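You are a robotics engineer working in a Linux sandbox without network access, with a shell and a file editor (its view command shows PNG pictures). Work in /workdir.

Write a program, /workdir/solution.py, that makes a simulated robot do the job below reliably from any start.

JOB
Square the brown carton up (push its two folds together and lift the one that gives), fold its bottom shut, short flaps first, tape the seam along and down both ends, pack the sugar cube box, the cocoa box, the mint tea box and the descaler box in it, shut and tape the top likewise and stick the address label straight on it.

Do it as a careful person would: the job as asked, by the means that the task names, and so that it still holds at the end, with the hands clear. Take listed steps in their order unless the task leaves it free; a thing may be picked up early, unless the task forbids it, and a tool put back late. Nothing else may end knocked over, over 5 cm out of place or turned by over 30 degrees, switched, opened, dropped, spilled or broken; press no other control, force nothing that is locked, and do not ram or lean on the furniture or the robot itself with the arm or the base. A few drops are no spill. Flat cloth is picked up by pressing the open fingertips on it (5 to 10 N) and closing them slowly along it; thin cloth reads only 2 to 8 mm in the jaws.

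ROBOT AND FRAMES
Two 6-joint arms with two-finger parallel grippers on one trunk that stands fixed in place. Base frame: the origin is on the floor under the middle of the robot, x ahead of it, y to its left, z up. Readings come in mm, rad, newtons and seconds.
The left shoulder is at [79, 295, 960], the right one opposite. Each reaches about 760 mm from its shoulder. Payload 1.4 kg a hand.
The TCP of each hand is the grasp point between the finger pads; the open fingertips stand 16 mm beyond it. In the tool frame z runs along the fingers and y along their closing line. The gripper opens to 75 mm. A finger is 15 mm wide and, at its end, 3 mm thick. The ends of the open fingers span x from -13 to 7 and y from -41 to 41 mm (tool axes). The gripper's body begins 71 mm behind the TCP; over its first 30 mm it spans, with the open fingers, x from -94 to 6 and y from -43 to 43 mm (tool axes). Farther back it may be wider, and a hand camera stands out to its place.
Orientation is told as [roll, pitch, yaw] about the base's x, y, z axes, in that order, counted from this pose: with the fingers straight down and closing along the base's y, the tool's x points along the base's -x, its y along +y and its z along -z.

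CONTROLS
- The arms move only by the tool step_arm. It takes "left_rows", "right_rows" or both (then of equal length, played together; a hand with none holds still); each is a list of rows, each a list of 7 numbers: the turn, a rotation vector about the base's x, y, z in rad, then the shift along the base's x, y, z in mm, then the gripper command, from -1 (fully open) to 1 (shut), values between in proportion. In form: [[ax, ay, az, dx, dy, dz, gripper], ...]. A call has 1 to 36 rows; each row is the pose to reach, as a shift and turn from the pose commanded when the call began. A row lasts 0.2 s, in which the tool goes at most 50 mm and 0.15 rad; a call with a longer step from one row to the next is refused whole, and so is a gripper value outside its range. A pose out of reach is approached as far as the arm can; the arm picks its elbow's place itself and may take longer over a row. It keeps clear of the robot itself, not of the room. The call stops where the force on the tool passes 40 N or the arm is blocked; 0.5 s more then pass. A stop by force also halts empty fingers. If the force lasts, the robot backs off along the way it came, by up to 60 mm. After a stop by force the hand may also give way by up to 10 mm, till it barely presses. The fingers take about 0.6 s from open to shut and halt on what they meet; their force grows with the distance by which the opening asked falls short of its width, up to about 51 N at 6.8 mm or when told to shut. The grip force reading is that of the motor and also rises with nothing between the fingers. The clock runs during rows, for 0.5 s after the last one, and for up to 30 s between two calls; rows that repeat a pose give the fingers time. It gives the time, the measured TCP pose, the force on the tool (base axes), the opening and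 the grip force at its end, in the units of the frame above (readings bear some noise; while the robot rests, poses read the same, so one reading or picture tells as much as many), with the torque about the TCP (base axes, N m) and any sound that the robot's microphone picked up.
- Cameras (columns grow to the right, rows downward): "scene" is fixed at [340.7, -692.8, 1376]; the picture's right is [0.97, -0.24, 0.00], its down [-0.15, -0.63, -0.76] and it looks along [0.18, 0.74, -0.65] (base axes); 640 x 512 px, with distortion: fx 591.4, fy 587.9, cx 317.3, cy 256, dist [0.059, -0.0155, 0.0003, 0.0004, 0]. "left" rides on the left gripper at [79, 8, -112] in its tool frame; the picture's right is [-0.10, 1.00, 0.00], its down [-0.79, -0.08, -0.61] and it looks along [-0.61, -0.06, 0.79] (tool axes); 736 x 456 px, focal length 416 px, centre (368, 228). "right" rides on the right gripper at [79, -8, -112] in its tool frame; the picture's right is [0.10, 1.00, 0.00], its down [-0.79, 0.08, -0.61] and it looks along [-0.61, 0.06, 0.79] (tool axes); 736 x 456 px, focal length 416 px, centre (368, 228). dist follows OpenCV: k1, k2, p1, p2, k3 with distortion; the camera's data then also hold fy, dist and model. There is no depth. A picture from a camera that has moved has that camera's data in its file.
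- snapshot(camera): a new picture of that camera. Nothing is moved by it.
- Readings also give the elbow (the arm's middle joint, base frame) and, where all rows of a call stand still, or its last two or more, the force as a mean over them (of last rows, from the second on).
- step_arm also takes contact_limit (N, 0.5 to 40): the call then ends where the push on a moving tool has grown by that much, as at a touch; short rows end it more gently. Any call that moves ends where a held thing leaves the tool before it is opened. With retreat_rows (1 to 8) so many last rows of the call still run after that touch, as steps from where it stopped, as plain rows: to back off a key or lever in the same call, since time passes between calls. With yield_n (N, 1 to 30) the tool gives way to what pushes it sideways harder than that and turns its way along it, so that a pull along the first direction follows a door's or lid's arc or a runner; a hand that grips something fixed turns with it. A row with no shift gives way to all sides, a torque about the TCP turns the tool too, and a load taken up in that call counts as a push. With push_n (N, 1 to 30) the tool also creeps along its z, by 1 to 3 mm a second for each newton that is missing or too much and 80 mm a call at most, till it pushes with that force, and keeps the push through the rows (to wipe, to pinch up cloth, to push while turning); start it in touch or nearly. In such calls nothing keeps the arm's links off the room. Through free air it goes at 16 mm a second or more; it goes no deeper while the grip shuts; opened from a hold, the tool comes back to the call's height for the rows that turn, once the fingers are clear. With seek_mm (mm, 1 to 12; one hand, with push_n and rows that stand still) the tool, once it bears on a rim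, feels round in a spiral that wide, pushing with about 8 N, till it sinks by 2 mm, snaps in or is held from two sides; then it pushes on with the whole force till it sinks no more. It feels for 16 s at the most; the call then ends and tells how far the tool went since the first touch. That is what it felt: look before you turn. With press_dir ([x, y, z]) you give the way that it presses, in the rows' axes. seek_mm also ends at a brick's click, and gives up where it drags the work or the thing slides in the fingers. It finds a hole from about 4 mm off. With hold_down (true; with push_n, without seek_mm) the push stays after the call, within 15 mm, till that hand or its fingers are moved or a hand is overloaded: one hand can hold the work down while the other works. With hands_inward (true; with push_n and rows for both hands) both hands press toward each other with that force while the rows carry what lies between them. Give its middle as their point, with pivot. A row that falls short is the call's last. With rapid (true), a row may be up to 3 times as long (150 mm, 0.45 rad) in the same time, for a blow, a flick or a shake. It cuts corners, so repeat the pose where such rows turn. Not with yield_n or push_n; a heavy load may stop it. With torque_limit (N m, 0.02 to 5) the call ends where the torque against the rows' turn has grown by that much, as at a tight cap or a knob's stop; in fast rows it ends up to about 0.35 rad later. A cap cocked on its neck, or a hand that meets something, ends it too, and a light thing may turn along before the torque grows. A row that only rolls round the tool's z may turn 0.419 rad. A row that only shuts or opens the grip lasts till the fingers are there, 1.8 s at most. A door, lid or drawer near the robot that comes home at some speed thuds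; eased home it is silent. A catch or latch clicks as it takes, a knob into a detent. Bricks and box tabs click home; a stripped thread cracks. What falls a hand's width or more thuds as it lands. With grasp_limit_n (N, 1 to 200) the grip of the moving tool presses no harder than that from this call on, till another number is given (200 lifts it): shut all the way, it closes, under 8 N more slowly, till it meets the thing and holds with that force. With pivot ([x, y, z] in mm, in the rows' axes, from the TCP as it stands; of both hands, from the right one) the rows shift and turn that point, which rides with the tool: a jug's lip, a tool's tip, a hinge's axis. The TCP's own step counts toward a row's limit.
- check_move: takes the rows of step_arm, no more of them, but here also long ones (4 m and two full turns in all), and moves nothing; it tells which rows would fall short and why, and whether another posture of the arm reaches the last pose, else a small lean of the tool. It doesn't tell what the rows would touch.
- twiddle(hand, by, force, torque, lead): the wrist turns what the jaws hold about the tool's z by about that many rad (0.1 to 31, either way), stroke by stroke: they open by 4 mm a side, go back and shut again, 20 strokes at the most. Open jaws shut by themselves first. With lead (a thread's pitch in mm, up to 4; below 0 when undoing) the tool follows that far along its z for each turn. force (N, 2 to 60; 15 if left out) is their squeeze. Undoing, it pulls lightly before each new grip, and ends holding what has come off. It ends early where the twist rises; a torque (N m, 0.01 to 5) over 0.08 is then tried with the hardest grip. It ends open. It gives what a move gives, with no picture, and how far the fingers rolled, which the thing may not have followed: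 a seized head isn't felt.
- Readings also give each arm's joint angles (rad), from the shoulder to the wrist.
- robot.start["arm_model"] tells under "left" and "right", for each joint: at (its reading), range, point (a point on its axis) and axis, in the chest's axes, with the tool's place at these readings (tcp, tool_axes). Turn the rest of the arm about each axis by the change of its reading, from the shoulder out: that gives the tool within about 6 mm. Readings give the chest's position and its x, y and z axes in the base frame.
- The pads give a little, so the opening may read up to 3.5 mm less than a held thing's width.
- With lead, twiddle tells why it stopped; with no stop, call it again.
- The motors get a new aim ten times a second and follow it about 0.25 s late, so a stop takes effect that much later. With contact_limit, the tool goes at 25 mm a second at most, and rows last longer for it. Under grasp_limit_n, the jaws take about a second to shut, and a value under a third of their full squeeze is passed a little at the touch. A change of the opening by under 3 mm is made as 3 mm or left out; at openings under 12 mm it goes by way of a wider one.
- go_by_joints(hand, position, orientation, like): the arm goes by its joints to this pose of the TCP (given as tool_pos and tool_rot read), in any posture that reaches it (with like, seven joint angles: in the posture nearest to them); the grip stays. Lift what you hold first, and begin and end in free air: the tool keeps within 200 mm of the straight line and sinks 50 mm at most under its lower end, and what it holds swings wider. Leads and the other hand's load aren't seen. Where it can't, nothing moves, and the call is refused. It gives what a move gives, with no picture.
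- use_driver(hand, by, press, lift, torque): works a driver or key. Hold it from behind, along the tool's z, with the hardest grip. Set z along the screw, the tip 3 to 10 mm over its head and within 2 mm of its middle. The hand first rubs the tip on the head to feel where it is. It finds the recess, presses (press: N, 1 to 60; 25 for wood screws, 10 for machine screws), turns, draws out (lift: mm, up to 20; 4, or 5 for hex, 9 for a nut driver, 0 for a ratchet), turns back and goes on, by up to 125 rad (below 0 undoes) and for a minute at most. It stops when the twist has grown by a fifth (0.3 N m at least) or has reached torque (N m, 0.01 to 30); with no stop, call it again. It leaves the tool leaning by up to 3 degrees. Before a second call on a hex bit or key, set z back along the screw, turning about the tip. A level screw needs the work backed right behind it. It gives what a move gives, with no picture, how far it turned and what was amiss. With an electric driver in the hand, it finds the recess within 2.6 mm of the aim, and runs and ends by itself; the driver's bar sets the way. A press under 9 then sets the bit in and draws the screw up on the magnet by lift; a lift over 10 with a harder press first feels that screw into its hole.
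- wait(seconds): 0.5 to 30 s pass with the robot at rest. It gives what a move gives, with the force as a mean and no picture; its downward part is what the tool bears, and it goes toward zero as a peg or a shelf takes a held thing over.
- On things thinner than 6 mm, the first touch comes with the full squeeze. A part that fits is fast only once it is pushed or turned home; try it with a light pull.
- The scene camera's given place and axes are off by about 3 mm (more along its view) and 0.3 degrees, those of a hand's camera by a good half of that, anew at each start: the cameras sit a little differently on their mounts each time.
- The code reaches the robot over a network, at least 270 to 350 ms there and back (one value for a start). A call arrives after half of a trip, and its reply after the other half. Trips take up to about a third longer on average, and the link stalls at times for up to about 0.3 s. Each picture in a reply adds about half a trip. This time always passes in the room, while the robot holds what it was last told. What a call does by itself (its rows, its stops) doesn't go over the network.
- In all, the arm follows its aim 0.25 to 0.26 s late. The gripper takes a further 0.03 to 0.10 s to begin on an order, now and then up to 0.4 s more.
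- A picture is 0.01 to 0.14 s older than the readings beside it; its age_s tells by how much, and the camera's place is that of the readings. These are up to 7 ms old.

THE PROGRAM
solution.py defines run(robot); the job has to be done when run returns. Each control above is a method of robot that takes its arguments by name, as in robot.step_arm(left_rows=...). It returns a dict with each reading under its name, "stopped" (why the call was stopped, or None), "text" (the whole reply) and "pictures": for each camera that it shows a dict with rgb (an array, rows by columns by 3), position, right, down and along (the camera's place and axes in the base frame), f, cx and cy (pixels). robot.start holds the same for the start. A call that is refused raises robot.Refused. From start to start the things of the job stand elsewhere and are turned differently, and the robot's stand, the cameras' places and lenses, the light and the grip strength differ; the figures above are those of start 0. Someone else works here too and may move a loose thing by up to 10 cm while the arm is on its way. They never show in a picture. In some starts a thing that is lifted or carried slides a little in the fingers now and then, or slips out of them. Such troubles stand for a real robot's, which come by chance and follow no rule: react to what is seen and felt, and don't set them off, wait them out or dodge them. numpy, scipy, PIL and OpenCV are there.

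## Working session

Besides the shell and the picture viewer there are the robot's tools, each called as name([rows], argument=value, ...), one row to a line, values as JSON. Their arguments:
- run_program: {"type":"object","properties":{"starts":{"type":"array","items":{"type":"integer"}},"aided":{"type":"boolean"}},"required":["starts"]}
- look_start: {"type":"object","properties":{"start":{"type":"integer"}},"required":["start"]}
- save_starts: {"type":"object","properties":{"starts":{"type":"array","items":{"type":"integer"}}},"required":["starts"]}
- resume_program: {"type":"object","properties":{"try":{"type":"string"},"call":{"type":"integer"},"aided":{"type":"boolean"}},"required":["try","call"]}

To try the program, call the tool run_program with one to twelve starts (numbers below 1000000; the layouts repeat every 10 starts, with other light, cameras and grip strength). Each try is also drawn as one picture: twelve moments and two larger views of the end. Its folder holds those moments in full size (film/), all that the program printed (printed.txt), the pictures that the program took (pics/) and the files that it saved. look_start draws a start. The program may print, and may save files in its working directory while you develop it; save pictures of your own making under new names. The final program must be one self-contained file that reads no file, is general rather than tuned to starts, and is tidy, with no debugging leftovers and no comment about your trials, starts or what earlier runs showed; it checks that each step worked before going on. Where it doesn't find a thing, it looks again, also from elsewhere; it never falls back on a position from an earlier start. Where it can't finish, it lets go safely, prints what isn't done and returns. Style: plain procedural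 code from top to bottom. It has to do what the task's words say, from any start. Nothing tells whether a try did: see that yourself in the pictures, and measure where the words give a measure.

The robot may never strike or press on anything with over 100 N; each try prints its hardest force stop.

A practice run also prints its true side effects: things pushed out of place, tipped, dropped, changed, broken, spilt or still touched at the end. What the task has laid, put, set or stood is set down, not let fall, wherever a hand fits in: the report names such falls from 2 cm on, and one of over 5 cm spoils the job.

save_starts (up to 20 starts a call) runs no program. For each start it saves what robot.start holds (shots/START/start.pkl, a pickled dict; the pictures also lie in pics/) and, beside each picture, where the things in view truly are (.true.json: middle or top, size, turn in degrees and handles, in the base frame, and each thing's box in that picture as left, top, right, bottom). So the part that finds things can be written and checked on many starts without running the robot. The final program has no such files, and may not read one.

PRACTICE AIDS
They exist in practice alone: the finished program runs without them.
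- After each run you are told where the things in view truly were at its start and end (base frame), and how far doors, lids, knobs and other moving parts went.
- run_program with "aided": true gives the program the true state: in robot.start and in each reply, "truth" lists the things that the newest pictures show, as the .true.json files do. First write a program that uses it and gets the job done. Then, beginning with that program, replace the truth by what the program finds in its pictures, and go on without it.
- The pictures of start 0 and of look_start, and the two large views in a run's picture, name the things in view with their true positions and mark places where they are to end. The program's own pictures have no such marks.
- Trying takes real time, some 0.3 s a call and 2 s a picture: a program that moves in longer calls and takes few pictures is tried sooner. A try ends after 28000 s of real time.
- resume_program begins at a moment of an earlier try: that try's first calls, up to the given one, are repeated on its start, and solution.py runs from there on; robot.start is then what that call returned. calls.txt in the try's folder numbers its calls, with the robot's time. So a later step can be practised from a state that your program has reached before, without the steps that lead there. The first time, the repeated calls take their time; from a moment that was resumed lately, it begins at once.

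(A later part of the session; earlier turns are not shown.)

```bash
cd /workdir && head -c 29000 sight.py
```

```text
#### The things
CARD=3.2
# The angle of a flap that is held down level.
SHUT=PI/2
BOXES={'sugar cube box':('blue',(88,52,36)),'cocoa box':('red',(90,50,40)),'mint tea box':('green',(75,54,40)),'descaler box':('yellow',(80,46,30))}
# The gun's frame has its origin in the roller, x from the handle to the roller and z along the roller.
HUB=np.array([-105.5,59,0])
GUN_BALLS=np.array([(0,0,0,30),(-50,15,0,38),(-105,59,0,62),(-180,32,0,22),(-230,32,0,22),(-280,32,0,22)],float)
GUN_SOLIDS=[block((-295,20,-15),(-160,45,15)),block((-60,-14,-29),(14,45,29)),*[ap(pose(HUB,Rz(a)),block((-51,-21,-29),(51,21,29))) for a in np.arange(4)*PI/4]]
GUN_RED=[block((-295,22,-13),(-165,43,13)),HUB+[(36*np.cos(a),36*np.sin(a),26) for a in np.arange(20)*PI/10]]
# The leaflet's frame lies in the middle of its front edge, the label's in its middle.
LEAFLET=slab(np.array([0,-210,0]),(134,0,265),(0,420,0),(2,0,-1))
LABEL=block((-57,-38,-0.2),(57,38,0.2))
FEEDER=block((-35,-61,-75),(86,61,0))
def appearance(name):
    """A thing's colour, the parts that show it, and the height of its frame."""
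    if name in BOXES:
        size=G.sizes[name]; return BOXES[name][0],[block(-size/2,size/2)],TABLE+size[2]/2
    return {'tape gun':('red',GUN_RED,779),'label':('white',[LABEL],825),'leaflet':('white',[LEAFLET],TABLE)}[name]
def solids(name):
    """Slabs that hold a thing, where it stands."""
    if name=='tape gun': parts=GUN_SOLIDS
    elif name=='beyond the boxes': parts=[block((250,0,0),(700,60,95))]
    elif name=='label': parts=[FEEDER,LABEL]
    elif name=='feeder': parts=[FEEDER]
    else: parts=appearance(name)[1]
    return ap(G.things[name],parts)
def carton(frame,skew,flaps):
    """A state of the carton.

    The frame lies in the middle of the front wall's outside, with x along that wall, y from bottom to top and z inward.
    The skew is the angle between front and side wall. The flaps are front, right, back and left, first at the bottom.
    """
    return SimpleNamespace(frame=frame,skew=skew,flaps=np.array(flaps,float))
def centre(c): return np.array([75*np.cos(c.skew),0,CARD+75*np.sin(c.skew)])
def panels(c):
    """The four walls and eight flaps as slabs."""
    side=np.array([np.cos(c.skew),0,np.sin(c.skew)])*150; folds=np.array([[-105,0,CARD],[105,0,CARD]]); folds=np.r_[folds,folds[::-1]+side]
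    slabs=np.zeros((12,8,3))
    for i,(a,b) in enumerate(zip(folds,np.roll(folds,-1,0))):
        along=unit(b-a); out=np.array([along[2],0,-along[0]]); half=47. if i%2 else 50.5
        slabs[i]=slab(a-EY*half,b-a,EY*2*half,out*CARD)
        for k,end in((i,-EY),(i+4,EY)):
            cos,sin=np.cos(c.flaps[k]),np.sin(c.flaps[k]); face=out*cos+end*sin
            slabs[4+k]=slab(a+along*3+end*half+(out-face)*CARD/2,b-a-6*along,(end*cos-out*sin)*76.3,face*CARD)
    return ap(c.frame,slabs)
def middle(c=None):
    """Upright frame in the carton's middle, with y along its long walls toward the robot's left."""
    c=c or G.carton; y=unit(c.frame[:3,0]*[1,1,0]); y*=np.sign(y[1])
    return pose(ap(c.frame,centre(c)),np.c_[np.cross(y,EZ),y,EZ])
def placed(M,c=None):
    """The carton as it would be with its middle at M."""
    c=c or G.carton; return carton(M@inv(middle(c))@c.frame,c.skew,c.flaps)
def lying(c): return abs(c.frame[2,1])<0.5
def upper_flaps(c):
    """Numbers of the flaps at the upper end of the standing carton: the near and far long one, the left and right short one."""
    first=0 if c.frame[2,1]<0 else 4; at=ap(inv(middle(c)),panels(carton(c.frame,c.skew,np.zeros(8))).mean(1))[4+first:8+first]
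    return first+np.array([at[:,0].argmin(),at[:,0].argmax(),at[:,1].argmax(),at[:,1].argmin()])
def folded(flaps,angle,c=None):
    """The carton as it would be with these flaps at this angle."""
    c=carton(**vars(c or G.carton)); c.flaps[flaps]=angle; return c
def flat(frame): return carton(frame,rad(2.2),np.zeros(8))

#### Pictures
# Shares of red, green and blue once a camera is balanced so that the card reads CARD_COLOUR.
CARD_COLOUR=np.array([1.25,1.03,0.77])
HUES={'white':(.325,.333,.342),'card':(.41,.338,.252),'tape':(.5,.335,.165),'red':(.55,.23,.22),'yellow':(.46,.39,.15),'green':(.23,.46,.31),'blue':(.17,.29,.54),'teal':(.15,.41,.44)}
# For each colour, the mix of the channels in which its edges stand out.
CONTRAST={'white':(0,0,.4),'card':(1,0,-1),'red':(1,-1,0),'yellow':(.5,.5,-1),'green':(-.5,1,-.5),'blue':(-.5,-.5,1)}
def mount(h):
    """Nominal pose of a hand's camera in its tool frame."""
    along=unit([-0.61,-0.06*SIDE[h],0.79]); down=unit(np.cross(along,[-0.1*SIDE[h],1,0]))
    return pose([79,8*SIDE[h],-112],np.c_[np.cross(down,along),down,along])
def camera_pose(p,errors=None):
    e=G.errors[p['name']] if errors is None else errors
    return p['given']@nudge(e) if p['name']=='scene' else posed(p['name'],p['joints'],e)@p['given']@nudge(e[12:])
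def project(p,points):
    Q=ap(inv(p['pose']),points); z=np.maximum(Q[...,2],5); x=Q[...,0]/z; y=Q[...,1]/z
    k1,k2,p1,p2,k3=p.get('dist',np.zeros(5)); r=np.minimum(x*x+y*y,1.5); g=1+r*(k1+r*(k2+r*k3))
    x,y=x*g+2*p1*x*y+p2*(r+2*x*x),y*g+p1*(r+2*y*y)+2*p2*x*y
    return np.stack([x*p['f']+p['cx'],y*p.get('fy',p['f'])+p['cy']],-1)-0.5
def depth(p,points): return ap(inv(p['pose']),points)[...,2]
def lookup(image,pixels):
    """The image's values at these pixels; zero beyond its border."""
    u=np.rint(pixels).astype(int); size=np.array(image.shape[1::-1]); v=np.clip(u,0,size-1)
    return image[v[...,1],v[...,0]]*(u==v).all(-1)
def paint(p,parts,balls=()):
    """Where convex parts and balls show in a picture."""
    mask=np.zeros(p['rgb'].shape[:2],'u1')
    for part in parts:
        if depth(p,part).min()>15: cv2.fillConvexPoly(mask,cv2.convexHull(np.clip(project(p,part),-5e3,5e3).astype('i4')),1)
    for ball in balls:
        z=depth(p,ball[:3])
        if z>ball[3]: cv2.circle(mask,project(p,ball[:3]).astype(int).tolist(),int(1.15*ball[3]*p['f']/z),1,-1)
    return mask
def arm_shadow(p,h,q):
    """What an arm and its load hide in a picture."""
    M=posed(h,q); parts=hand_parts(width(h)); balls=carried(h,M)
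    if p['name']==h: parts=parts[:7]
    else: balls=np.r_[balls,links(h,q),[np.r_[shoulder(h),55]]]
    return paint(p,[ap(M,part) for part in parts],balls)
def snap(name):
    """A new picture, with its camera's true pose and the pixels that the arms leave open."""
    p=G.robot.snapshot(camera=name)['pictures'][name]; p['name']=name; p['given']=pose(p['position'],np.c_[p['right'],p['down'],p['along']])
    if name in SIDE: p['given']=inv(reading(name))@p['given']; p['joints']=joints(name)
    p['pose']=camera_pose(p); grow=9 if name=='scene' else 21
    p['open']=cv2.dilate(sum(arm_shadow(p,h,joints(h)) for h in SIDE),np.ones((grow,grow),'u1'))==0
    keep_picture(p)
    return p
def balanced(p,blur): return cv2.GaussianBlur(p['rgb'].astype('f4'),(0,0),blur)*G.gains[p['name']].astype('f4')
def coloured(p,colour):
    """Where a picture has this colour."""
    image=balanced(p,1.)+0.03; shares=image/image.sum(2,keepdims=True)
    nearest=cdist(shares.reshape(-1,3),list(HUES.values())).argmin(1).reshape(shares.shape[:2]); names=list(HUES)
    if colour=='white': return (nearest==0)&(image.min(2)>1.25)
    return np.isin(nearest,[names.index(n) for n in(('card','tape') if colour=='card' else(colour,))])
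def share(p,colour,parts):
    """How much of what a picture shows of these parts has this colour."""
    inside=(paint(p,parts)>0)&p['open']; return coloured(p,colour)[inside].sum()/(inside.sum()+1)
def outline(p,parts,step):
    """Points along the outline of convex parts: the corners that each lies between, how far along, and its outward normal."""
    corners=np.concatenate(parts); pixels=project(p,corners); first=np.cumsum([0]+[len(part) for part in parts])
    hulls=[a+cv2.convexHull(pixels[a:b].astype('f4'),returnPoints=False)[:,0] for a,b in zip(first,first[1:])]
    i=np.concatenate(hulls); j=np.concatenate([np.roll(hull,-1) for hull in hulls]); run=pixels[j]-pixels[i]
    normals=np.c_[run[:,1],-run[:,0]]/np.maximum(norm(run,axis=1,keepdims=True),1e-9)
    counts=np.rint(norm(corners[j]-corners[i],axis=1)/step).astype(int); edge=np.repeat(np.arange(len(i)),counts)
    t=np.concatenate([(np.arange(n)+0.5)/max(n,1) for n in counts])[:,None]; points=corners[i[edge]]*(1-t)+corners[j[edge]]*t
    keep=depth(p,points)>40; starts=np.cumsum([0]+[len(hull) for hull in hulls[:-1]])
    for out in(1.5,3,6):
        beyond=(project(p,points)+normals[edge]*out)@normals.T-(normals*pixels[i]).sum(1)
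        keep&=np.maximum.reduceat(beyond,starts,axis=1).min(1)>0
    return i[edge][keep],j[edge][keep],t[keep],normals[edge][keep]
def between(parts,i,j,t):
    corners=np.concatenate(parts); return corners[i]*(1-t)+corners[j]*t
def search(pictures,colour,shape,span,step,turns):
    """The slide (dx, dy, turn) at which shape(dx, dy, turn) best frames the colour."""
    maps=[(p,coloured(p,colour)*p['open'],p['open']) for p in pictures]; best=np.zeros(3)
    for span,step,turns in((span,step,turns),(step*1.5,step/2,np.linspace(-1,1,5)*np.ptp(turns)/len(turns))):
        grid=np.array([(x,y,0) for x,y in product(np.arange(-span,span+1,step),repeat=2)]); found=[]
        for turn in best[2]+turns:
            parts=shape(best[0],best[1],turn); score=np.zeros(len(grid))
            for p,mask,seen in maps:
                i,j,t,normals=outline(p,parts,8); some=slice(None,None,1+len(i)//70); points=between(parts,i,j,t)[some]
                if not len(points): continue
                out=normals[some]@p['pose'][:3,:2].T*step*0.8
                inner,outer=(project(p,grid[:,None]+points+side*out) for side in(-1,1))
                both=lookup(seen,inner)&lookup(seen,outer)
                score+=(both*(lookup(mask,inner)*1.2-0.2-lookup(mask,outer))).mean(1)
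            found.append((score.max(),*(best[:2]+grid[score.argmax(),:2]),turn))
        best=np.array(max(found)[1:])
    return best
def edges(contrast,pixels,normals,radius):
    """Along each normal, the place where the contrast falls most steeply, and whether it is an edge."""
    offsets=np.arange(-radius-1,radius+1.1,0.5); at=(pixels[:,None]+normals[:,None]*offsets[:,None]).astype('f4')
    profile=cv2.remap(contrast,at[...,0],at[...,1],cv2.INTER_LINEAR,borderMode=cv2.BORDER_REPLICATE)
    fall=profile[:,:-4]-profile[:,4:]; offsets=offsets[2:-2]
    k=np.clip((fall*(1-0.3*abs(offsets)/radius)).argmax(1),1,len(offsets)-2); a,b,c=(fall[np.arange(len(k)),k+d] for d in(-1,0,1))
    offset=offsets[k]+0.25*np.clip((a-c)/np.minimum(a-2*b+c,-1e-6),-2,2)
    return pixels+normals*offset[:,None],b>0.07
def refine(pictures,colour,shape,start,spread,radii):
    """Fit shape(*x) to the edges in the pictures, x being within about spread of start; the radii of the search are in mm.

    Returns x, the share of the outline that is in view, the share of that which meets an edge, and how well x is known.
    """
    contrasts=[balanced(p,0.7)@np.float32(CONTRAST[colour]) for p in pictures]; x=np.array(start,float)
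    def misfit(x,matches):
        parts=shape(*x); off=np.concatenate([((project(p,between(parts,*where))-edge)*normals).sum(1)/slack for p,where,edge,normals,slack in matches])
        return np.r_[np.sign(off)*np.sqrt(np.log1p(off**2)),(x-start)/spread]
    for radius in radii:
        parts=shape(*x); matches=[]; whole=seen=0; step=np.clip(np.ptp(np.concatenate(parts),axis=0).max()/30,3,7)
        for p,contrast in zip(pictures,contrasts):
            i,j,t,normals=outline(p,parts,step); points=between(parts,i,j,t); pixels=project(p,points); whole+=len(i)
            shown=lookup(p['open'],pixels+normals*3)&lookup(p['open'],pixels-normals*3); seen+=shown.sum()
            if not shown.any(): continue
            reach=max(2.5,radius*p['f']/np.median(depth(p,points)))
            edge,real=edges(contrast,pixels,normals,reach); ok=shown&real&lookup(p['open'],edge)
            matches.append((p,(i[ok],j[ok],t[ok]),edge[ok],normals[ok],reach/4))
        if sum(len(m[2]) for m in matches)<12: return SimpleNamespace(x=x,seen=seen/max(whole,1),agree=0.,known=np.diag(1/np.square(spread)))
        fit=least_squares(misfit,x,x_scale=spread,max_nfev=12,args=(matches,)); x=fit.x
    return SimpleNamespace(x=x,seen=seen/whole,agree=(abs(fit.fun[:-len(x)])<1.33).sum()/seen,known=fit.jac.T@fit.jac)
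def doubt(fit):
    """Standard error of a fitted slide, in mm on a lever of 100 mm."""
    return norm(np.sqrt(np.diag(np.linalg.inv(fit.known))[:3])*[1,1,100])
def behind_things(p,place,spared='carton'):
    """The picture with those pixels shut that things nearer than a place may hide."""
    parts=[part for name in G.things if name!=spared for part in solids(name)]+list(panels(G.carton) if spared!='carton' else [])
    nearer=[part for part in parts if norm(part.mean(0)-p['pose'][:3,3])<norm(place-p['pose'][:3,3])]
    return dict(p,open=p['open']&(cv2.dilate(paint(p,nearer),np.ones((5,5),'u1'))==0))
def locate(name,pictures,guess,span,turn):
    """A thing's pose within span and turn of a guess, or None."""
    colour,parts,height=appearance(name); guess=shift(guess,EZ*(height-guess[2,3])); pivot=np.concatenate(parts).mean(0)
    def shape(*x): return [ap(slid(guess,*x,pivot),part) for part in parts]
    size=np.ptp(np.concatenate(parts),axis=0).max(); step=20 if name=='leaflet' else 9
    start=search(pictures,colour,shape,span,step,np.linspace(-turn,turn,3+int(turn*size/step/1.5)))
    pictures=[behind_things(p,ap(slid(guess,*start,pivot),pivot),name) for p in pictures]
    fit=refine(pictures,colour,shape,start,[30,30,0.4],(step*1.2,step/2,3,2))
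    fill=max(share(p,colour,shape(*fit.x)) for p in pictures)
    log('  locate',name,[p['name'] for p in pictures],fit.x,'seen %.2f agree %.2f fill %.2f doubt %.1f'%(fit.seen,fit.agree,fill,doubt(fit)))
    if fit.agree>(0.6 if name in BOXES else 0.45) and fill>0.45 and fit.seen>0.3 and doubt(fit)<4: return slid(guess,*fit.x,pivot)
    return None
def hidden(p,points,slabs):
    """Which points lie behind one of the slabs in a picture."""
    behind=np.zeros(points.shape[:-1],bool)
    for s in slabs:
        axes=np.linalg.inv(s[[4,2,1]]-s[0]); eye=(p['pose'][:3,3]-s[0])@axes; ray=(points-s[0])@axes-eye+1e-9; a,b=-eye/ray,(1-eye)/ray
        behind|=np.minimum(a,b).max(-1)<np.minimum(np.maximum(a,b).min(-1),0.997)
    return behind
def rims(slabs):
    """Points along the three free edges of each of these flaps."""
    corners=(slabs[:,[0,2,6,4]]+slabs[:,[1,3,7,5]])/2; t=np.linspace(0.1,0.9,16)[:,None]
    return corners[:,:3,None]*(1-t)+corners[:,1:,None]*t
def flap_support(p,c,flap,turns):
    """For each of these angles of a flap, the length of its rim that a picture bears out less the length that it belies."""
    points=rims(np.array([panels(folded(flap,turn,c))[4+flap] for turn in turns])); pixels=project(p,points); others=np.delete(panels(c),4+flap,0)
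    run=pixels[:,:,-1:]-pixels[:,:,:1]; length=norm(run,axis=3); normals=run[...,::-1]*[1,-1]/length[...,None]
    at=pixels[...,None,:]+normals[...,None,:]*np.array([-2,0,2.])[:,None]; card=lookup(coloured(p,'card'),at).any(-1); at=at.reshape(-1,3,2).astype('f4')
    profile=cv2.remap(np.log(balanced(p,0.8).sum(2)+0.6),at[...,0],at[...,1],cv2.INTER_LINEAR); a,b,d=profile.T.reshape(3,*card.shape)
    edge=np.minimum(np.maximum(abs(a-d),1.5*(np.minimum(a,d)-b))/0.2,1)*card
    near=cv2.polylines(np.zeros(p['open'].shape,'u1'),project(p,rims(others[4:])[:,:,[0,-1]]).reshape(-1,2,2).clip(-5e3,5e3).astype('i4'),False,1,7)
    shown=lookup(p['open']&(near==0),pixels)&~hidden(p,points,others)
    return (shown*(edge-0.3)*length).mean(2).sum(1)*depth(p,c.frame[:3,3])/p['f']
def fit_carton(pictures,c,span):
    """Fit a state of the carton to the pictures: its place, its skew and, where it stands, its upper flaps."""
    loose=[] if lying(c) else [flap for flap in upper_flaps(c) if c.flaps[flap]!=SHUT]; place=ap(c.frame,centre(c))
    def state(dx,dy,turn,skew=0.,*bends):
        new=carton(slid(c.frame,dx,dy,turn,centre(c)),max(c.skew+skew,0.03),c.flaps); new.flaps[loose[:len(bends)]]+=bends
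        return new
    def shape(*x): return panels(state(*x))
    def cover(x):
        """Card within the outline less all else within it, in square mm."""
        parts=shape(*x); return sum((paint(p,parts)*weight).sum() for p,weight in zip(pictures,weights))/len(pictures)
    pictures=[behind_things(p,place) for p in pictures]
    for p in pictures:
        if p['name']=='scene': p['open']&=~G.drawings
    weights=[(coloured(p,'card')*2.-1)*p['open']*(depth(p,place)/p['f'])**2 for p in pictures]
    x=max(np.zeros(4),np.r_[search(pictures,'card',shape,span,14,np.linspace(-0.7,0.7,15)),0],key=cover); spread=[30,30,0.3,0.1]
    if lying(c): x[3]=max(np.arange(-0.4,0.41,0.1),key=lambda skew: cover([*x[:3],skew])-700*abs(skew))
    x=np.r_[refine(pictures,'card',shape,x,spread,(14,7)).x,np.zeros(len(loose))]
    for k,flap in enumerate(loose):
        bends=np.arange(-0.12,0.13,0.03) if c.flaps[flap]==G.carton.flaps[flap] else np.arange(-1.6,2.3,0.03)-c.flaps[flap]
        support=sum(flap_support(p,state(*x),flap,c.flaps[flap]+bends) for p in pictures)
        x[4+k]=bends[np.argmax(support-np.minimum(100*abs(bends),20+20*abs(bends)))]
        DEV.sup[k]=support
    fit=refine(pictures,'card',shape,x,spread+[0.03]*len(loose),(7,4,2.5))
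    fit.carton=state(*fit.x); fit.cover=cover(fit.x); fit.good=fit.agree>0.6 and fit.seen>0.35 and doubt(fit)<3
    log('  carton',[p['name'] for p in pictures],fit.x[:2],np.degrees(fit.x[2:]),'seen %.2f agree %.2f doubt %.1f cover %.0f'%(fit.seen,fit.agree,doubt(fit),fit.cover))
    return fit

#### Looking
# Where things are first looked for, how far round that, and by how much they may be turned.
USUAL={'leaflet':((710,-80),160,0.45),'tape gun':((630,-440),170,0.6),'label':((630,220),170,0.7),**{name:((440,240),240,PI/2) for name in sorted(BOXES,reverse=True)}}
def looking(h,target,heading,elevation,distance,row=110,roll=0.):
    """Tool pose whose camera has the target in this row, above the fingers."""
    along=Rz(heading)@Ry(elevation)@EX; right=Rz(heading)@EY
    R=np.c_[right,np.cross(along,right),along]@Rz(roll)@Rx(np.arctan2(row-228,416))
    return pose(target-along*distance,R)@inv(mount(h))
def overlook(h,target,distance,aside=0.,elevation=1.15):
    """A picture of the target from a free pose of a hand, or None where there is none."""
    things=obstacles(); heading=azimuth(target-shoulder(h))+aside
    ways=product(np.arange(-1.2,1.21,0.3),np.arange(-0.45,0.31,0.15),(1,1.2,0.85,1.45))
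    for turn,rise,scale in sorted(ways,key=lambda way: abs(way[0])*0.4+abs(way[1])+abs(way[2]-1)):
        M=looking(h,target,heading+turn,elevation+rise,distance*scale)
        if room(h,M)>0.1 and M[0,3]>180 and M[2,3]>TABLE+120 and clearances(h,angles(h,M),75,things).min()>25:
            travel(**{h:M},openings={h:75}); return snap(h)
    return None
def glances(h,target,distance):
    """Pictures of the surroundings of a place, each from elsewhere."""
    for offset,aside,scale in(((0,0),0,1),((0,0),0.7,1.3),((80,0),-0.7,1.3),((-80,80),0,1.3),((-80,-80),0,1.3),((80,80),0,1.3)):
        p=overlook(h,target+np.r_[offset,0],distance*scale,aside)
        if p is not None: yield p
def find(name,scene=None):
    """Find a thing in a picture of the scene, or else with a hand's camera."""
    place,span,turn=USUAL[name]; guess=G.things.get(name,pose([*place,TABLE])); h='right' if name in('tape gun','leaflet') else 'left'
    target=ap(guess,np.concatenate(appearance(name)[1]).mean(0)); M=locate(name,[scene or snap('scene')],guess,span,turn)
    if M is None:
        for p in glances(h,target,350):
            M=locate(name,[p],guess,span,turn)
            if M is not None: break
    require(M is not None,f'the {name} is not to be seen'); G.things[name]=M; compare(name)
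def spot(name,h):
    """Take a thing's place anew from a hand close over it. It must still be about where it was."""
    M=locate(name,[snap(h)],G.things[name],20,0.2); G.sought=name
    require(M is not None and alike(M,G.things[name],25,0.25),f'the {name} is not where it was'); G.things[name]=M; compare(name)
def inspect(name,h,point,distance):
    """Take a thing's place anew from a hand's camera that looks at a point of it."""
    for _ in range(3):
        before=G.things[name]; p=overlook(h,ap(before,point),distance); require(p is not None,f'the {name} is out of reach')
        M=locate(name,[p],before,60,0.45)
        if M is None: park(h); find(name); continue
        G.things[name]=M; compare(name)
        if norm(ap(M,point)-ap(before,point))<40: return
    raise Trouble(f'the {name} is not to be seen from near')
def see_carton(*states,span=130,retreat=True):
    """Find the carton, which is in one of these states. Where it is hidden and the arms may retreat, look again and from elsewhere."""
    def judge(pictures):
        fit=max((fit_carton(pictures,c,span) for c in states),key=lambda fit: fit.cover)
        if fit.good: G.carton=fit.carton; G.outcomes=[]; compare('carton')
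        return fit.good
    if judge([snap('scene')]) or not retreat: return
    park(); scene=snap('scene')
    if judge([scene]): return
    for h in SIDE:
        for p in glances(h,ap(states[0].frame,centre(states[0])),450):
            if judge([scene,p]): return
        park(h)
    raise Trouble('the carton is not to be seen')
def confirm_carton():
    """With the hands about to touch it, check that the carton has not been moved meanwhile."""
    fit=fit_carton([snap('scene')],G.carton,130); same=alike(middle(fit.carton),middle(),8,0.07); compare('carton',fit.carton)
    require(same or not fit.good and fit.seen<0.5,'the carton is not where it was')
def choose_parking(p):
    """For each arm, the posture out of the way that hides least of the table from the scene camera."""
    table=paint(p,[block((280,-430,TABLE),(660,330,TABLE+150))])
    postures=[np.r_[swing,bends,PI/2,0] for swing in(-0.9,-1.4,-0.4) for bends in((0,1.7,1.2),(-0.5,2.1,1.2))]
    for h in SIDE: G.park[h]=min(postures,key=lambda q: (arm_shadow(p,h,q)&table).sum()+400*abs(q[0]+0.9))
def survey():
    """Find the flat carton and all the other things."""
    park(); p=snap('scene'); G.drawings=np.zeros_like(p['open']); G.things.clear()
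    see_carton(G.carton or flat(pose([470,-30,TABLE],Rz(-PI/2))),span=200); G.carton=flat(G.carton.frame); balance(p,G.carton)
    for name in USUAL: find(name,p)
    G.homes=dict(G.things); G.table_front=np.concatenate([panels(G.carton),*map(solids,BOXES)])[...,0].min()
    G.things['beyond the boxes']=pose([0,max(G.things[name][1,3] for name in BOXES)+120,TABLE])
    drawn=coloured(p,'card')&(paint(p,solids('leaflet'))>0)
    G.drawings=cv2.dilate(drawn.astype('u1'),np.ones((5,5),'u1'))>0
def balance(p,c):
    """Set a camera's colours by the card."""
    G.gains[p['name']]=CARD_COLOUR/np.median(p['rgb'][(paint(p,panels(c))>0)&p['open']],0)

#### Calibration
# Expected size of an arm's errors: six joint offsets, then shift and turn of its base and of its camera.
ARM_SPREAD=np.array([2.5,6,6,8,6,8,10,5,4,1.5,3,1.5,2,2,3,0.8,0.8,0.8])
SCENE_SPREAD=np.array([3,3,6,1,1,1])
def aloft(h,q):
    """Whether a hand is well above all that stands on the table, and over the middle of it."""
    points=ap(forward(h,q),np.concatenate(hand_parts(75)))
    return points[:,2].min()>TABLE+100 and 170<points[:,0].min() and points[:,0].max()<630 and (points[:,1]*SIDE[h]).min()>-280
def calibration_views(h,p,count):
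    """Postures from which a hand's camera sees the flat carton, chosen to tell most about the arm's errors."""
    random=np.random.default_rng(1); parts=panels(G.carton); options=[]
    for _ in range(4000):
        target=ap(G.carton.frame,[*random.uniform([0,-70],[150,70]),0])
        turn,*way=random.uniform([-1.7,0.7,230,70,-0.9],[1.7,1.7,430,150,0.9])
        M=looking(h,target,azimuth(target-shoulder(h))+turn,*way)
        if room(h,M)<0.12 or not aloft(h,angles(h,M)): continue
        q=angles(h,M); view=dict(p,pose=M@mount(h)); i,j,t,normals=outline(view,parts,20); points=between(parts,i,j,t); pixels=project(view,points)
        shown=lookup(p['open'],pixels)
        def moved(camera): return ((project(dict(p,pose=camera),points)-pixels)*normals).sum(1)[shown]
        own=np.array([moved(view['pose']@nudge(d)) for d in np.eye(6)])
        if shown.mean()<0.4 or np.linalg.eigvalsh(own@own.T)[0]<0.04: continue
        effect=np.array([moved(posed(h,q,G.errors[h]+d)@mount(h)@nudge(d[12:])) for d in np.diag(ARM_SPREAD)/10])
        options.append((q,effect@effect.T*3))
        if len(options)==80: break
    known=np.eye(18); chosen=[]
    for _ in range(min(count,len(options))):
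        q,gain=options.pop(np.argmax([np.linalg.slogdet(known+gain)[1] for _,gain in options])); known=known+gain; chosen.append(q)
    return chosen
def resect(p,radii):
    """A camera's pose in the flat carton's frame from one picture, with the weights that it deserves; or None."""
    given=inv(G.carton.frame)@p['pose']; parts=panels(flat(np.eye(4)))
    fit=refine([p],'card',lambda *x: ap(p['pose']@inv(given@nudge(x)),parts),np.zeros(6),[40]*6,radii)
    if fit.agree<0.7: return None
    noise=np.linalg.inv(fit.known)*(2.5/4)**-2+np.diag([.5,.5,.5,1,1,1])*(0.02 if p['name']=='scene' else 0.3)
    return p,given@nudge(fit.x),np.linalg.cholesky(np.linalg.inv(noise)).T*0.6
def adjust(sightings):
    """Fit the errors of both arms and of the scene camera, and the carton's place, to all the sightings."""
    def misfit(x):
        errors=dict(zip(('left','right','scene'),np.split(x[:42],[18,36]))); back=inv(slid(G.carton.frame,*x[42:44],x[44]/200)); terms=[]
        for p,seen,weights in sightings:
            E=inv(seen)@back@camera_pose(p,errors[p['name']]); terms.append(weights@np.r_[E[:3,3],rotvec(E[:3,:3])*200])
        return np.concatenate(terms+[x/np.r_[ARM_SPREAD,ARM_SPREAD,SCENE_SPREAD,30,30,30]])
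    fit=least_squares(misfit,np.r_[G.errors['left'],G.errors['right'],G.errors['scene'],0,0,0],loss='cauchy' if len(sightings)>6 else 'soft_l1',f_scale=2.5,max_nfev=15); x=fit.x
    G.errors=dict(zip(('left','right','scene'),np.split(x[:42],[18,36]))); G.carton=flat(slid(G.carton.frame,*x[42:44],x[44]/200))
    for h in SIDE: G.aim[h]=posed(h,G.q[h])
    log('  adjust',len(sightings),'rms %.2f'%np.sqrt(np.mean(fit.fun**2)))
def calibrate():
    """Learn where the arms and cameras truly are by looking at the flat carton from many postures."""
    G.errors={'left':np.zeros(18),'right':np.zeros(18),'scene':np.zeros(6)}; park(); first=snap('scene')
    darkest=first['rgb'].min(2); G.gains['scene']=2.25/np.median(first['rgb'][darkest>np.percentile(darkest,93)],0)
    G.carton=G.carton or flat(pose([470,-30,TABLE],Rz(-PI/2))); see_carton(G.carton,span=200); G.carton=flat(G.carton.frame); balance(first,G.carton)
    sightings=[s for s in[resect(behind_things(first,G.carton.frame[:3,3]),(6,4,2.5))] if s]
    for h in('right','left'):
        views=calibration_views(h,snap(h),12); before=len(sightings); log('  views',len(views))
        while views:
            q=views.pop(np.argmin([abs(q-G.q[h]).max() for q in views]))
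            if not all(aloft(h,between) for between in np.linspace(G.q[h],q,10)): travel(**{h:posed(h,np.array([0.3,0.2,1.5,1.2,PI/2,0]))})
            travel(**{h:posed(h,q)}); p=snap(h)
            if len(sightings)==before: balance(p,G.carton)
            sighting=resect(p,(40,24,12,6,3,2))
            if sighting:
                sightings.append(sighting); balance(p,G.carton)
                if len(sightings)-before<4: adjust(sightings)
        park(h); require(len(sightings)-before>=6,f'the {h} camera did not find the carton often enough'); adjust(sightings)
    fit=fit_carton([snap('scene')],G.carton,130); log('  errors',G.errors)
    require(not fit.good or alike(fit.carton.frame,G.carton.frame,8,0.04),'the carton has been moved')
```

```bash
cd /workdir && tail -c +29001 sight.py; cat main.py; cat dev.py
```

```text
#### The job
def begin(robot):
    G.robot=robot; G.last=robot.start; G.errors={'left':np.zeros(18),'right':np.zeros(18),'scene':np.zeros(6)}
    G.sent,G.q,G.aim,G.lag,G.trim,G.park,G.things,G.held,G.load,G.weight=({} for _ in range(10))
    G.opening={h:75. for h in SIDE}; G.adrift=set(); G.heard=''
    G.gains={name:np.full(3,1/80) for name in('scene',*SIDE)}; G.carton=G.sought=None; G.outcomes=[]
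    G.sizes={name:np.array(size,float) for name,(_,size) in BOXES.items()}
    for h in SIDE: forget_aim(h); release(h)
    p=snap('scene'); G.drawings=np.zeros_like(p['open']); choose_parking(p)
CLOSING=[('fold the far long flap',fold_long,1),('fold the near long flap',fold_long,-1),('turn the tape gun',turn_gun),('tape the seam',tape)]
JOB=[('calibrate',calibrate),('find the things',survey),('open the carton',open_folds),('square the carton',overbend),('turn the bottom up',tumble,False),('fold the short bottom flaps',fold_short,rad(152)),*CLOSING,
    ('lay the carton down',tumble,True),('stand the carton up',stand_up),('splay the short top flaps',splay),
    *[(f'pack the {name}',pack,name) for name in BOXES],('fold the short top flaps',fold_short,rad(132)),*CLOSING,('put the tape gun back',return_gun),('peel the label off',peel_label),('stick the label on',stick_label)]
def give_way(*ways):
    """Shift the hands by the first of these ways that the arms can go."""
    for way in ways:
        try: move(10,**{h:toward(h,G.aim[h],d) for h,d in way.items()}); return
        except Trouble:
            for h in way: anchor(h)
def free_hands():
    """Stop pressing, let go of a flap, back off, and put back what the hands still hold."""
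    for h in SIDE:
        if h in G.adrift: anchor(h)
        held=G.held[h]
        if held and held.name!='label' and width(h)<12: G.things[held.name]=held.source; G.sought=held.name; release(h)
    busy=[h for h in SIDE if abs(G.q[h]-G.park[h]).max()>0.01]
    if busy: give_way({h:miss(h) for h in busy})
    for h in busy:
        if not G.held[h] and G.opening[h]==0 and width(h)>1: grip(h,min(75,width(h)+14),grasp_limit_n=200)
        give_way({h:EZ*45 if G.held[h] else G.aim[h][:3,2]*-45},{h:EZ*45},{h:EX*30+EZ*30})
    for h in SIDE:
        if G.held[h] and G.held[h].name!='label': lay(h,G.held[h].source)
    park()
def recover():
    """After a step has gone wrong, look at everything anew and bring the carton back if it has been moved."""
    free_hands(); before=G.carton
    if not G.things: return
    see_carton(before,*G.outcomes); scene=snap('scene')
    for name in set(G.things)&{'label',*BOXES}:
        M=locate(name,[scene],G.things[name],*USUAL[name][1:])
        if M is not None: G.things[name]=M; compare(name)
    if G.sought in G.things: find(G.sought,scene); G.sought=None
    square=abs(G.carton.skew-PI/2)<0.2 and lying(G.carton)==lying(before) and abs(before.skew-PI/2)<0.2
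    if square and not G.held['left'] and not alike(middle(),middle(before),30,0.2): slide(middle(before))
def attempt(name,step,arguments):
    """Try a step a few times. Tells whether it worked."""
    for tries in range(4):
        try:
            if tries: recover()
            step(*arguments); return True
        except (Trouble,G.robot.Refused) as trouble: print(f'Could not {name}: {trouble}.'); log('TROUBLE',trouble,[(fr.name,fr.lineno) for fr in traceback.extract_tb(trouble.__traceback__)][1:-1])
    return False
def run(robot):
    begin(robot)
    for done,(name,step,*arguments) in enumerate(JOB):
        if attempt(name,step,arguments): continue
        attempt('free the hands',free_hands,()); print('Not done:',', '.join(name for name,*_ in JOB[done:])); return
    print('The carton is packed, taped and labelled.')

import pickle,os,time,traceback
np.set_printoptions(precision=1,suppress=True,linewidth=220)
LOGF=[]; PICS=[]; DEV=SimpleNamespace(n=0,truth={},stage='',sup={})
def log(*a):
    if not LOGF: LOGF.append(open('dbg.txt','w'))
    print(*a,file=LOGF[0],flush=True)
class Spy:
    def __init__(s,r): s.r=r; s.start=r.start; s.Refused=getattr(r,'Refused',KeyError)
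    def __getattr__(s,name):
        def call(**k):
            DEV.n+=1; r=getattr(s.r,name)(**k)
            if name=='snapshot': DEV.truth={t['name']:t for t in r.get('truth',[])}; return r
            extra=[l for l in r['text'].split('\n') if not l.startswith(('left_','right_','chest','clock','left joints','right joints'))]
            hs=[h for h in SIDE if h+'_rows' in k or k.get('hand')==h]; old=G.last; G.last=r
            log(f'#{DEV.n} t={r["clock"]:.0f}',*[f'{h[0].upper()} {here(h)[:3,3]} e={miss(h)} F={np.array(r.get(h+"_mean force",r[h+"_wrist_force"]))} w={width(h)};' for h in hs],extra or '')
            G.last=old; return r
        return call
def keep_picture(p):
    if 'keep' in vars(DEV): PICS.append(dict(n=DEV.n,stage=DEV.stage,p={k:v for k,v in p.items() if k!='open'},open=np.packbits(p['open']),truth=DEV.truth,G=pickle.dumps({k:v for k,v in vars(G).items() if k not in('robot','drawings')})))
def dump(): pickle.dump(PICS,open('log.pkl','wb'))
def save(name):
    pickle.dump((DEV.n,{k:v for k,v in vars(G).items() if k!='robot'}),open(f'st_{name}.pkl','wb')); log('SAVED',name,'call',DEV.n)
def load(robot,path):
    DEV.n,d=pickle.load(open('/workdir/runs/'+path+'.pkl','rb')); vars(G).update(d); G.robot=Spy(robot)
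    G.heard=''
    if 'homes' not in d: G.homes=dict(G.things); G.homes['tape gun']=G.gun_home; G.sought=None
def true_carton(truth,c):
    t={k.replace('brown carton','').strip():v for k,v in truth.items() if k.startswith('brown carton')}; skew=c.skew; fl=c.flaps.copy()
    for n in ('left wall','right wall'):
        if n in t: skew=rad(t[n]['now'])
    if 'back wall' in t: skew=PI-rad(t['back wall']['now'])
    keys=['','right wall','back wall','left wall']+[f'{n} {e} flap' for e in('bottom','top') for n in('front','right','back','left')]
    for i,k in enumerate(keys[4:]):
        if k in t: fl[i]=rad(t[k]['now'])
    P=panels(carton(np.eye(4),skew,fl)).mean(1); idx=[i for i,k in enumerate(keys) if k in t]
    if len(idx)<3: return None
    A=P[idx]; B=np.array([t[keys[i]]['centre'] for i in idx]); R,_=Rotation.align_vectors(B-B.mean(0),A-A.mean(0))
    return carton(pose(B.mean(0)-R.apply(A.mean(0)),R.as_matrix()),skew,fl)
def true_thing(truth,name):
    t=truth.get({'tape gun':'red tape gun','label':'address label'}.get(name,name))
    if t is None: return None
    M=pose(t['centre'],Rz(rad(t['yaw'])))
    return M@pose([141.5,-51,0]) if name=='tape gun' else M@pose([0,0,0],Rz(PI/2)) if name=='label' else M
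def compare(name,c=None):
    d=np.degrees
    if name=='carton':
        c=c or G.carton; t=true_carton(DEV.truth,c); M=middle(c); out=['  SEE carton',M[:3,3].round(),round(d(azimuth(M[:3,1]))),'sk',round(d(c.skew)),d(c.flaps).round().astype(int)]
        if t: N=middle(t); out+=['err',M[:3,3]-N[:3,3],round(d(azimuth(M[:3,1])-azimuth(N[:3,1])),1),'true sk',round(d(t.skew)),d(t.flaps).round().astype(int),'tilt',round(d(apart(pose([0,0,0],inv(N)[:3,:3]@t.frame[:3,:3]),pose([0,0,0],inv(M)[:3,:3]@c.frame[:3,:3]))[1]))]
        return log(*out)
    M=G.things[name]; N=true_thing(DEV.truth,name)
    log('  SEE',name,M[:3,3].round(),round(d(azimuth(M[:3,0]))),*([] if N is None else ['err',(inv(N)@M)[:3,3],round((d(azimuth((inv(N)@M)[:3,0]))+90)%180-90,1)]))
def worst_lack(h,way,w,things,given,ends):
    out=[]
    for n,q in enumerate(np.concatenate([np.linspace(a,b,20) for a,b in zip(way,way[1:])])):
        c=clearances(h,q,w,things); d=np.minimum(28,np.min([gaps+50*abs(q-end).max() for gaps,end in zip(given,ends)],0))-3-c; out.append((d.max(),n,d.argmax(),c[d.argmax()]))
    d,n,k,c=max(out); return '' if d<5 else f"({(list(G.things)+['trunk']+['carton']*bool(G.carton)+['table','arm'])[k]} gap {c:.0f} at {n/20:.1f})"
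```

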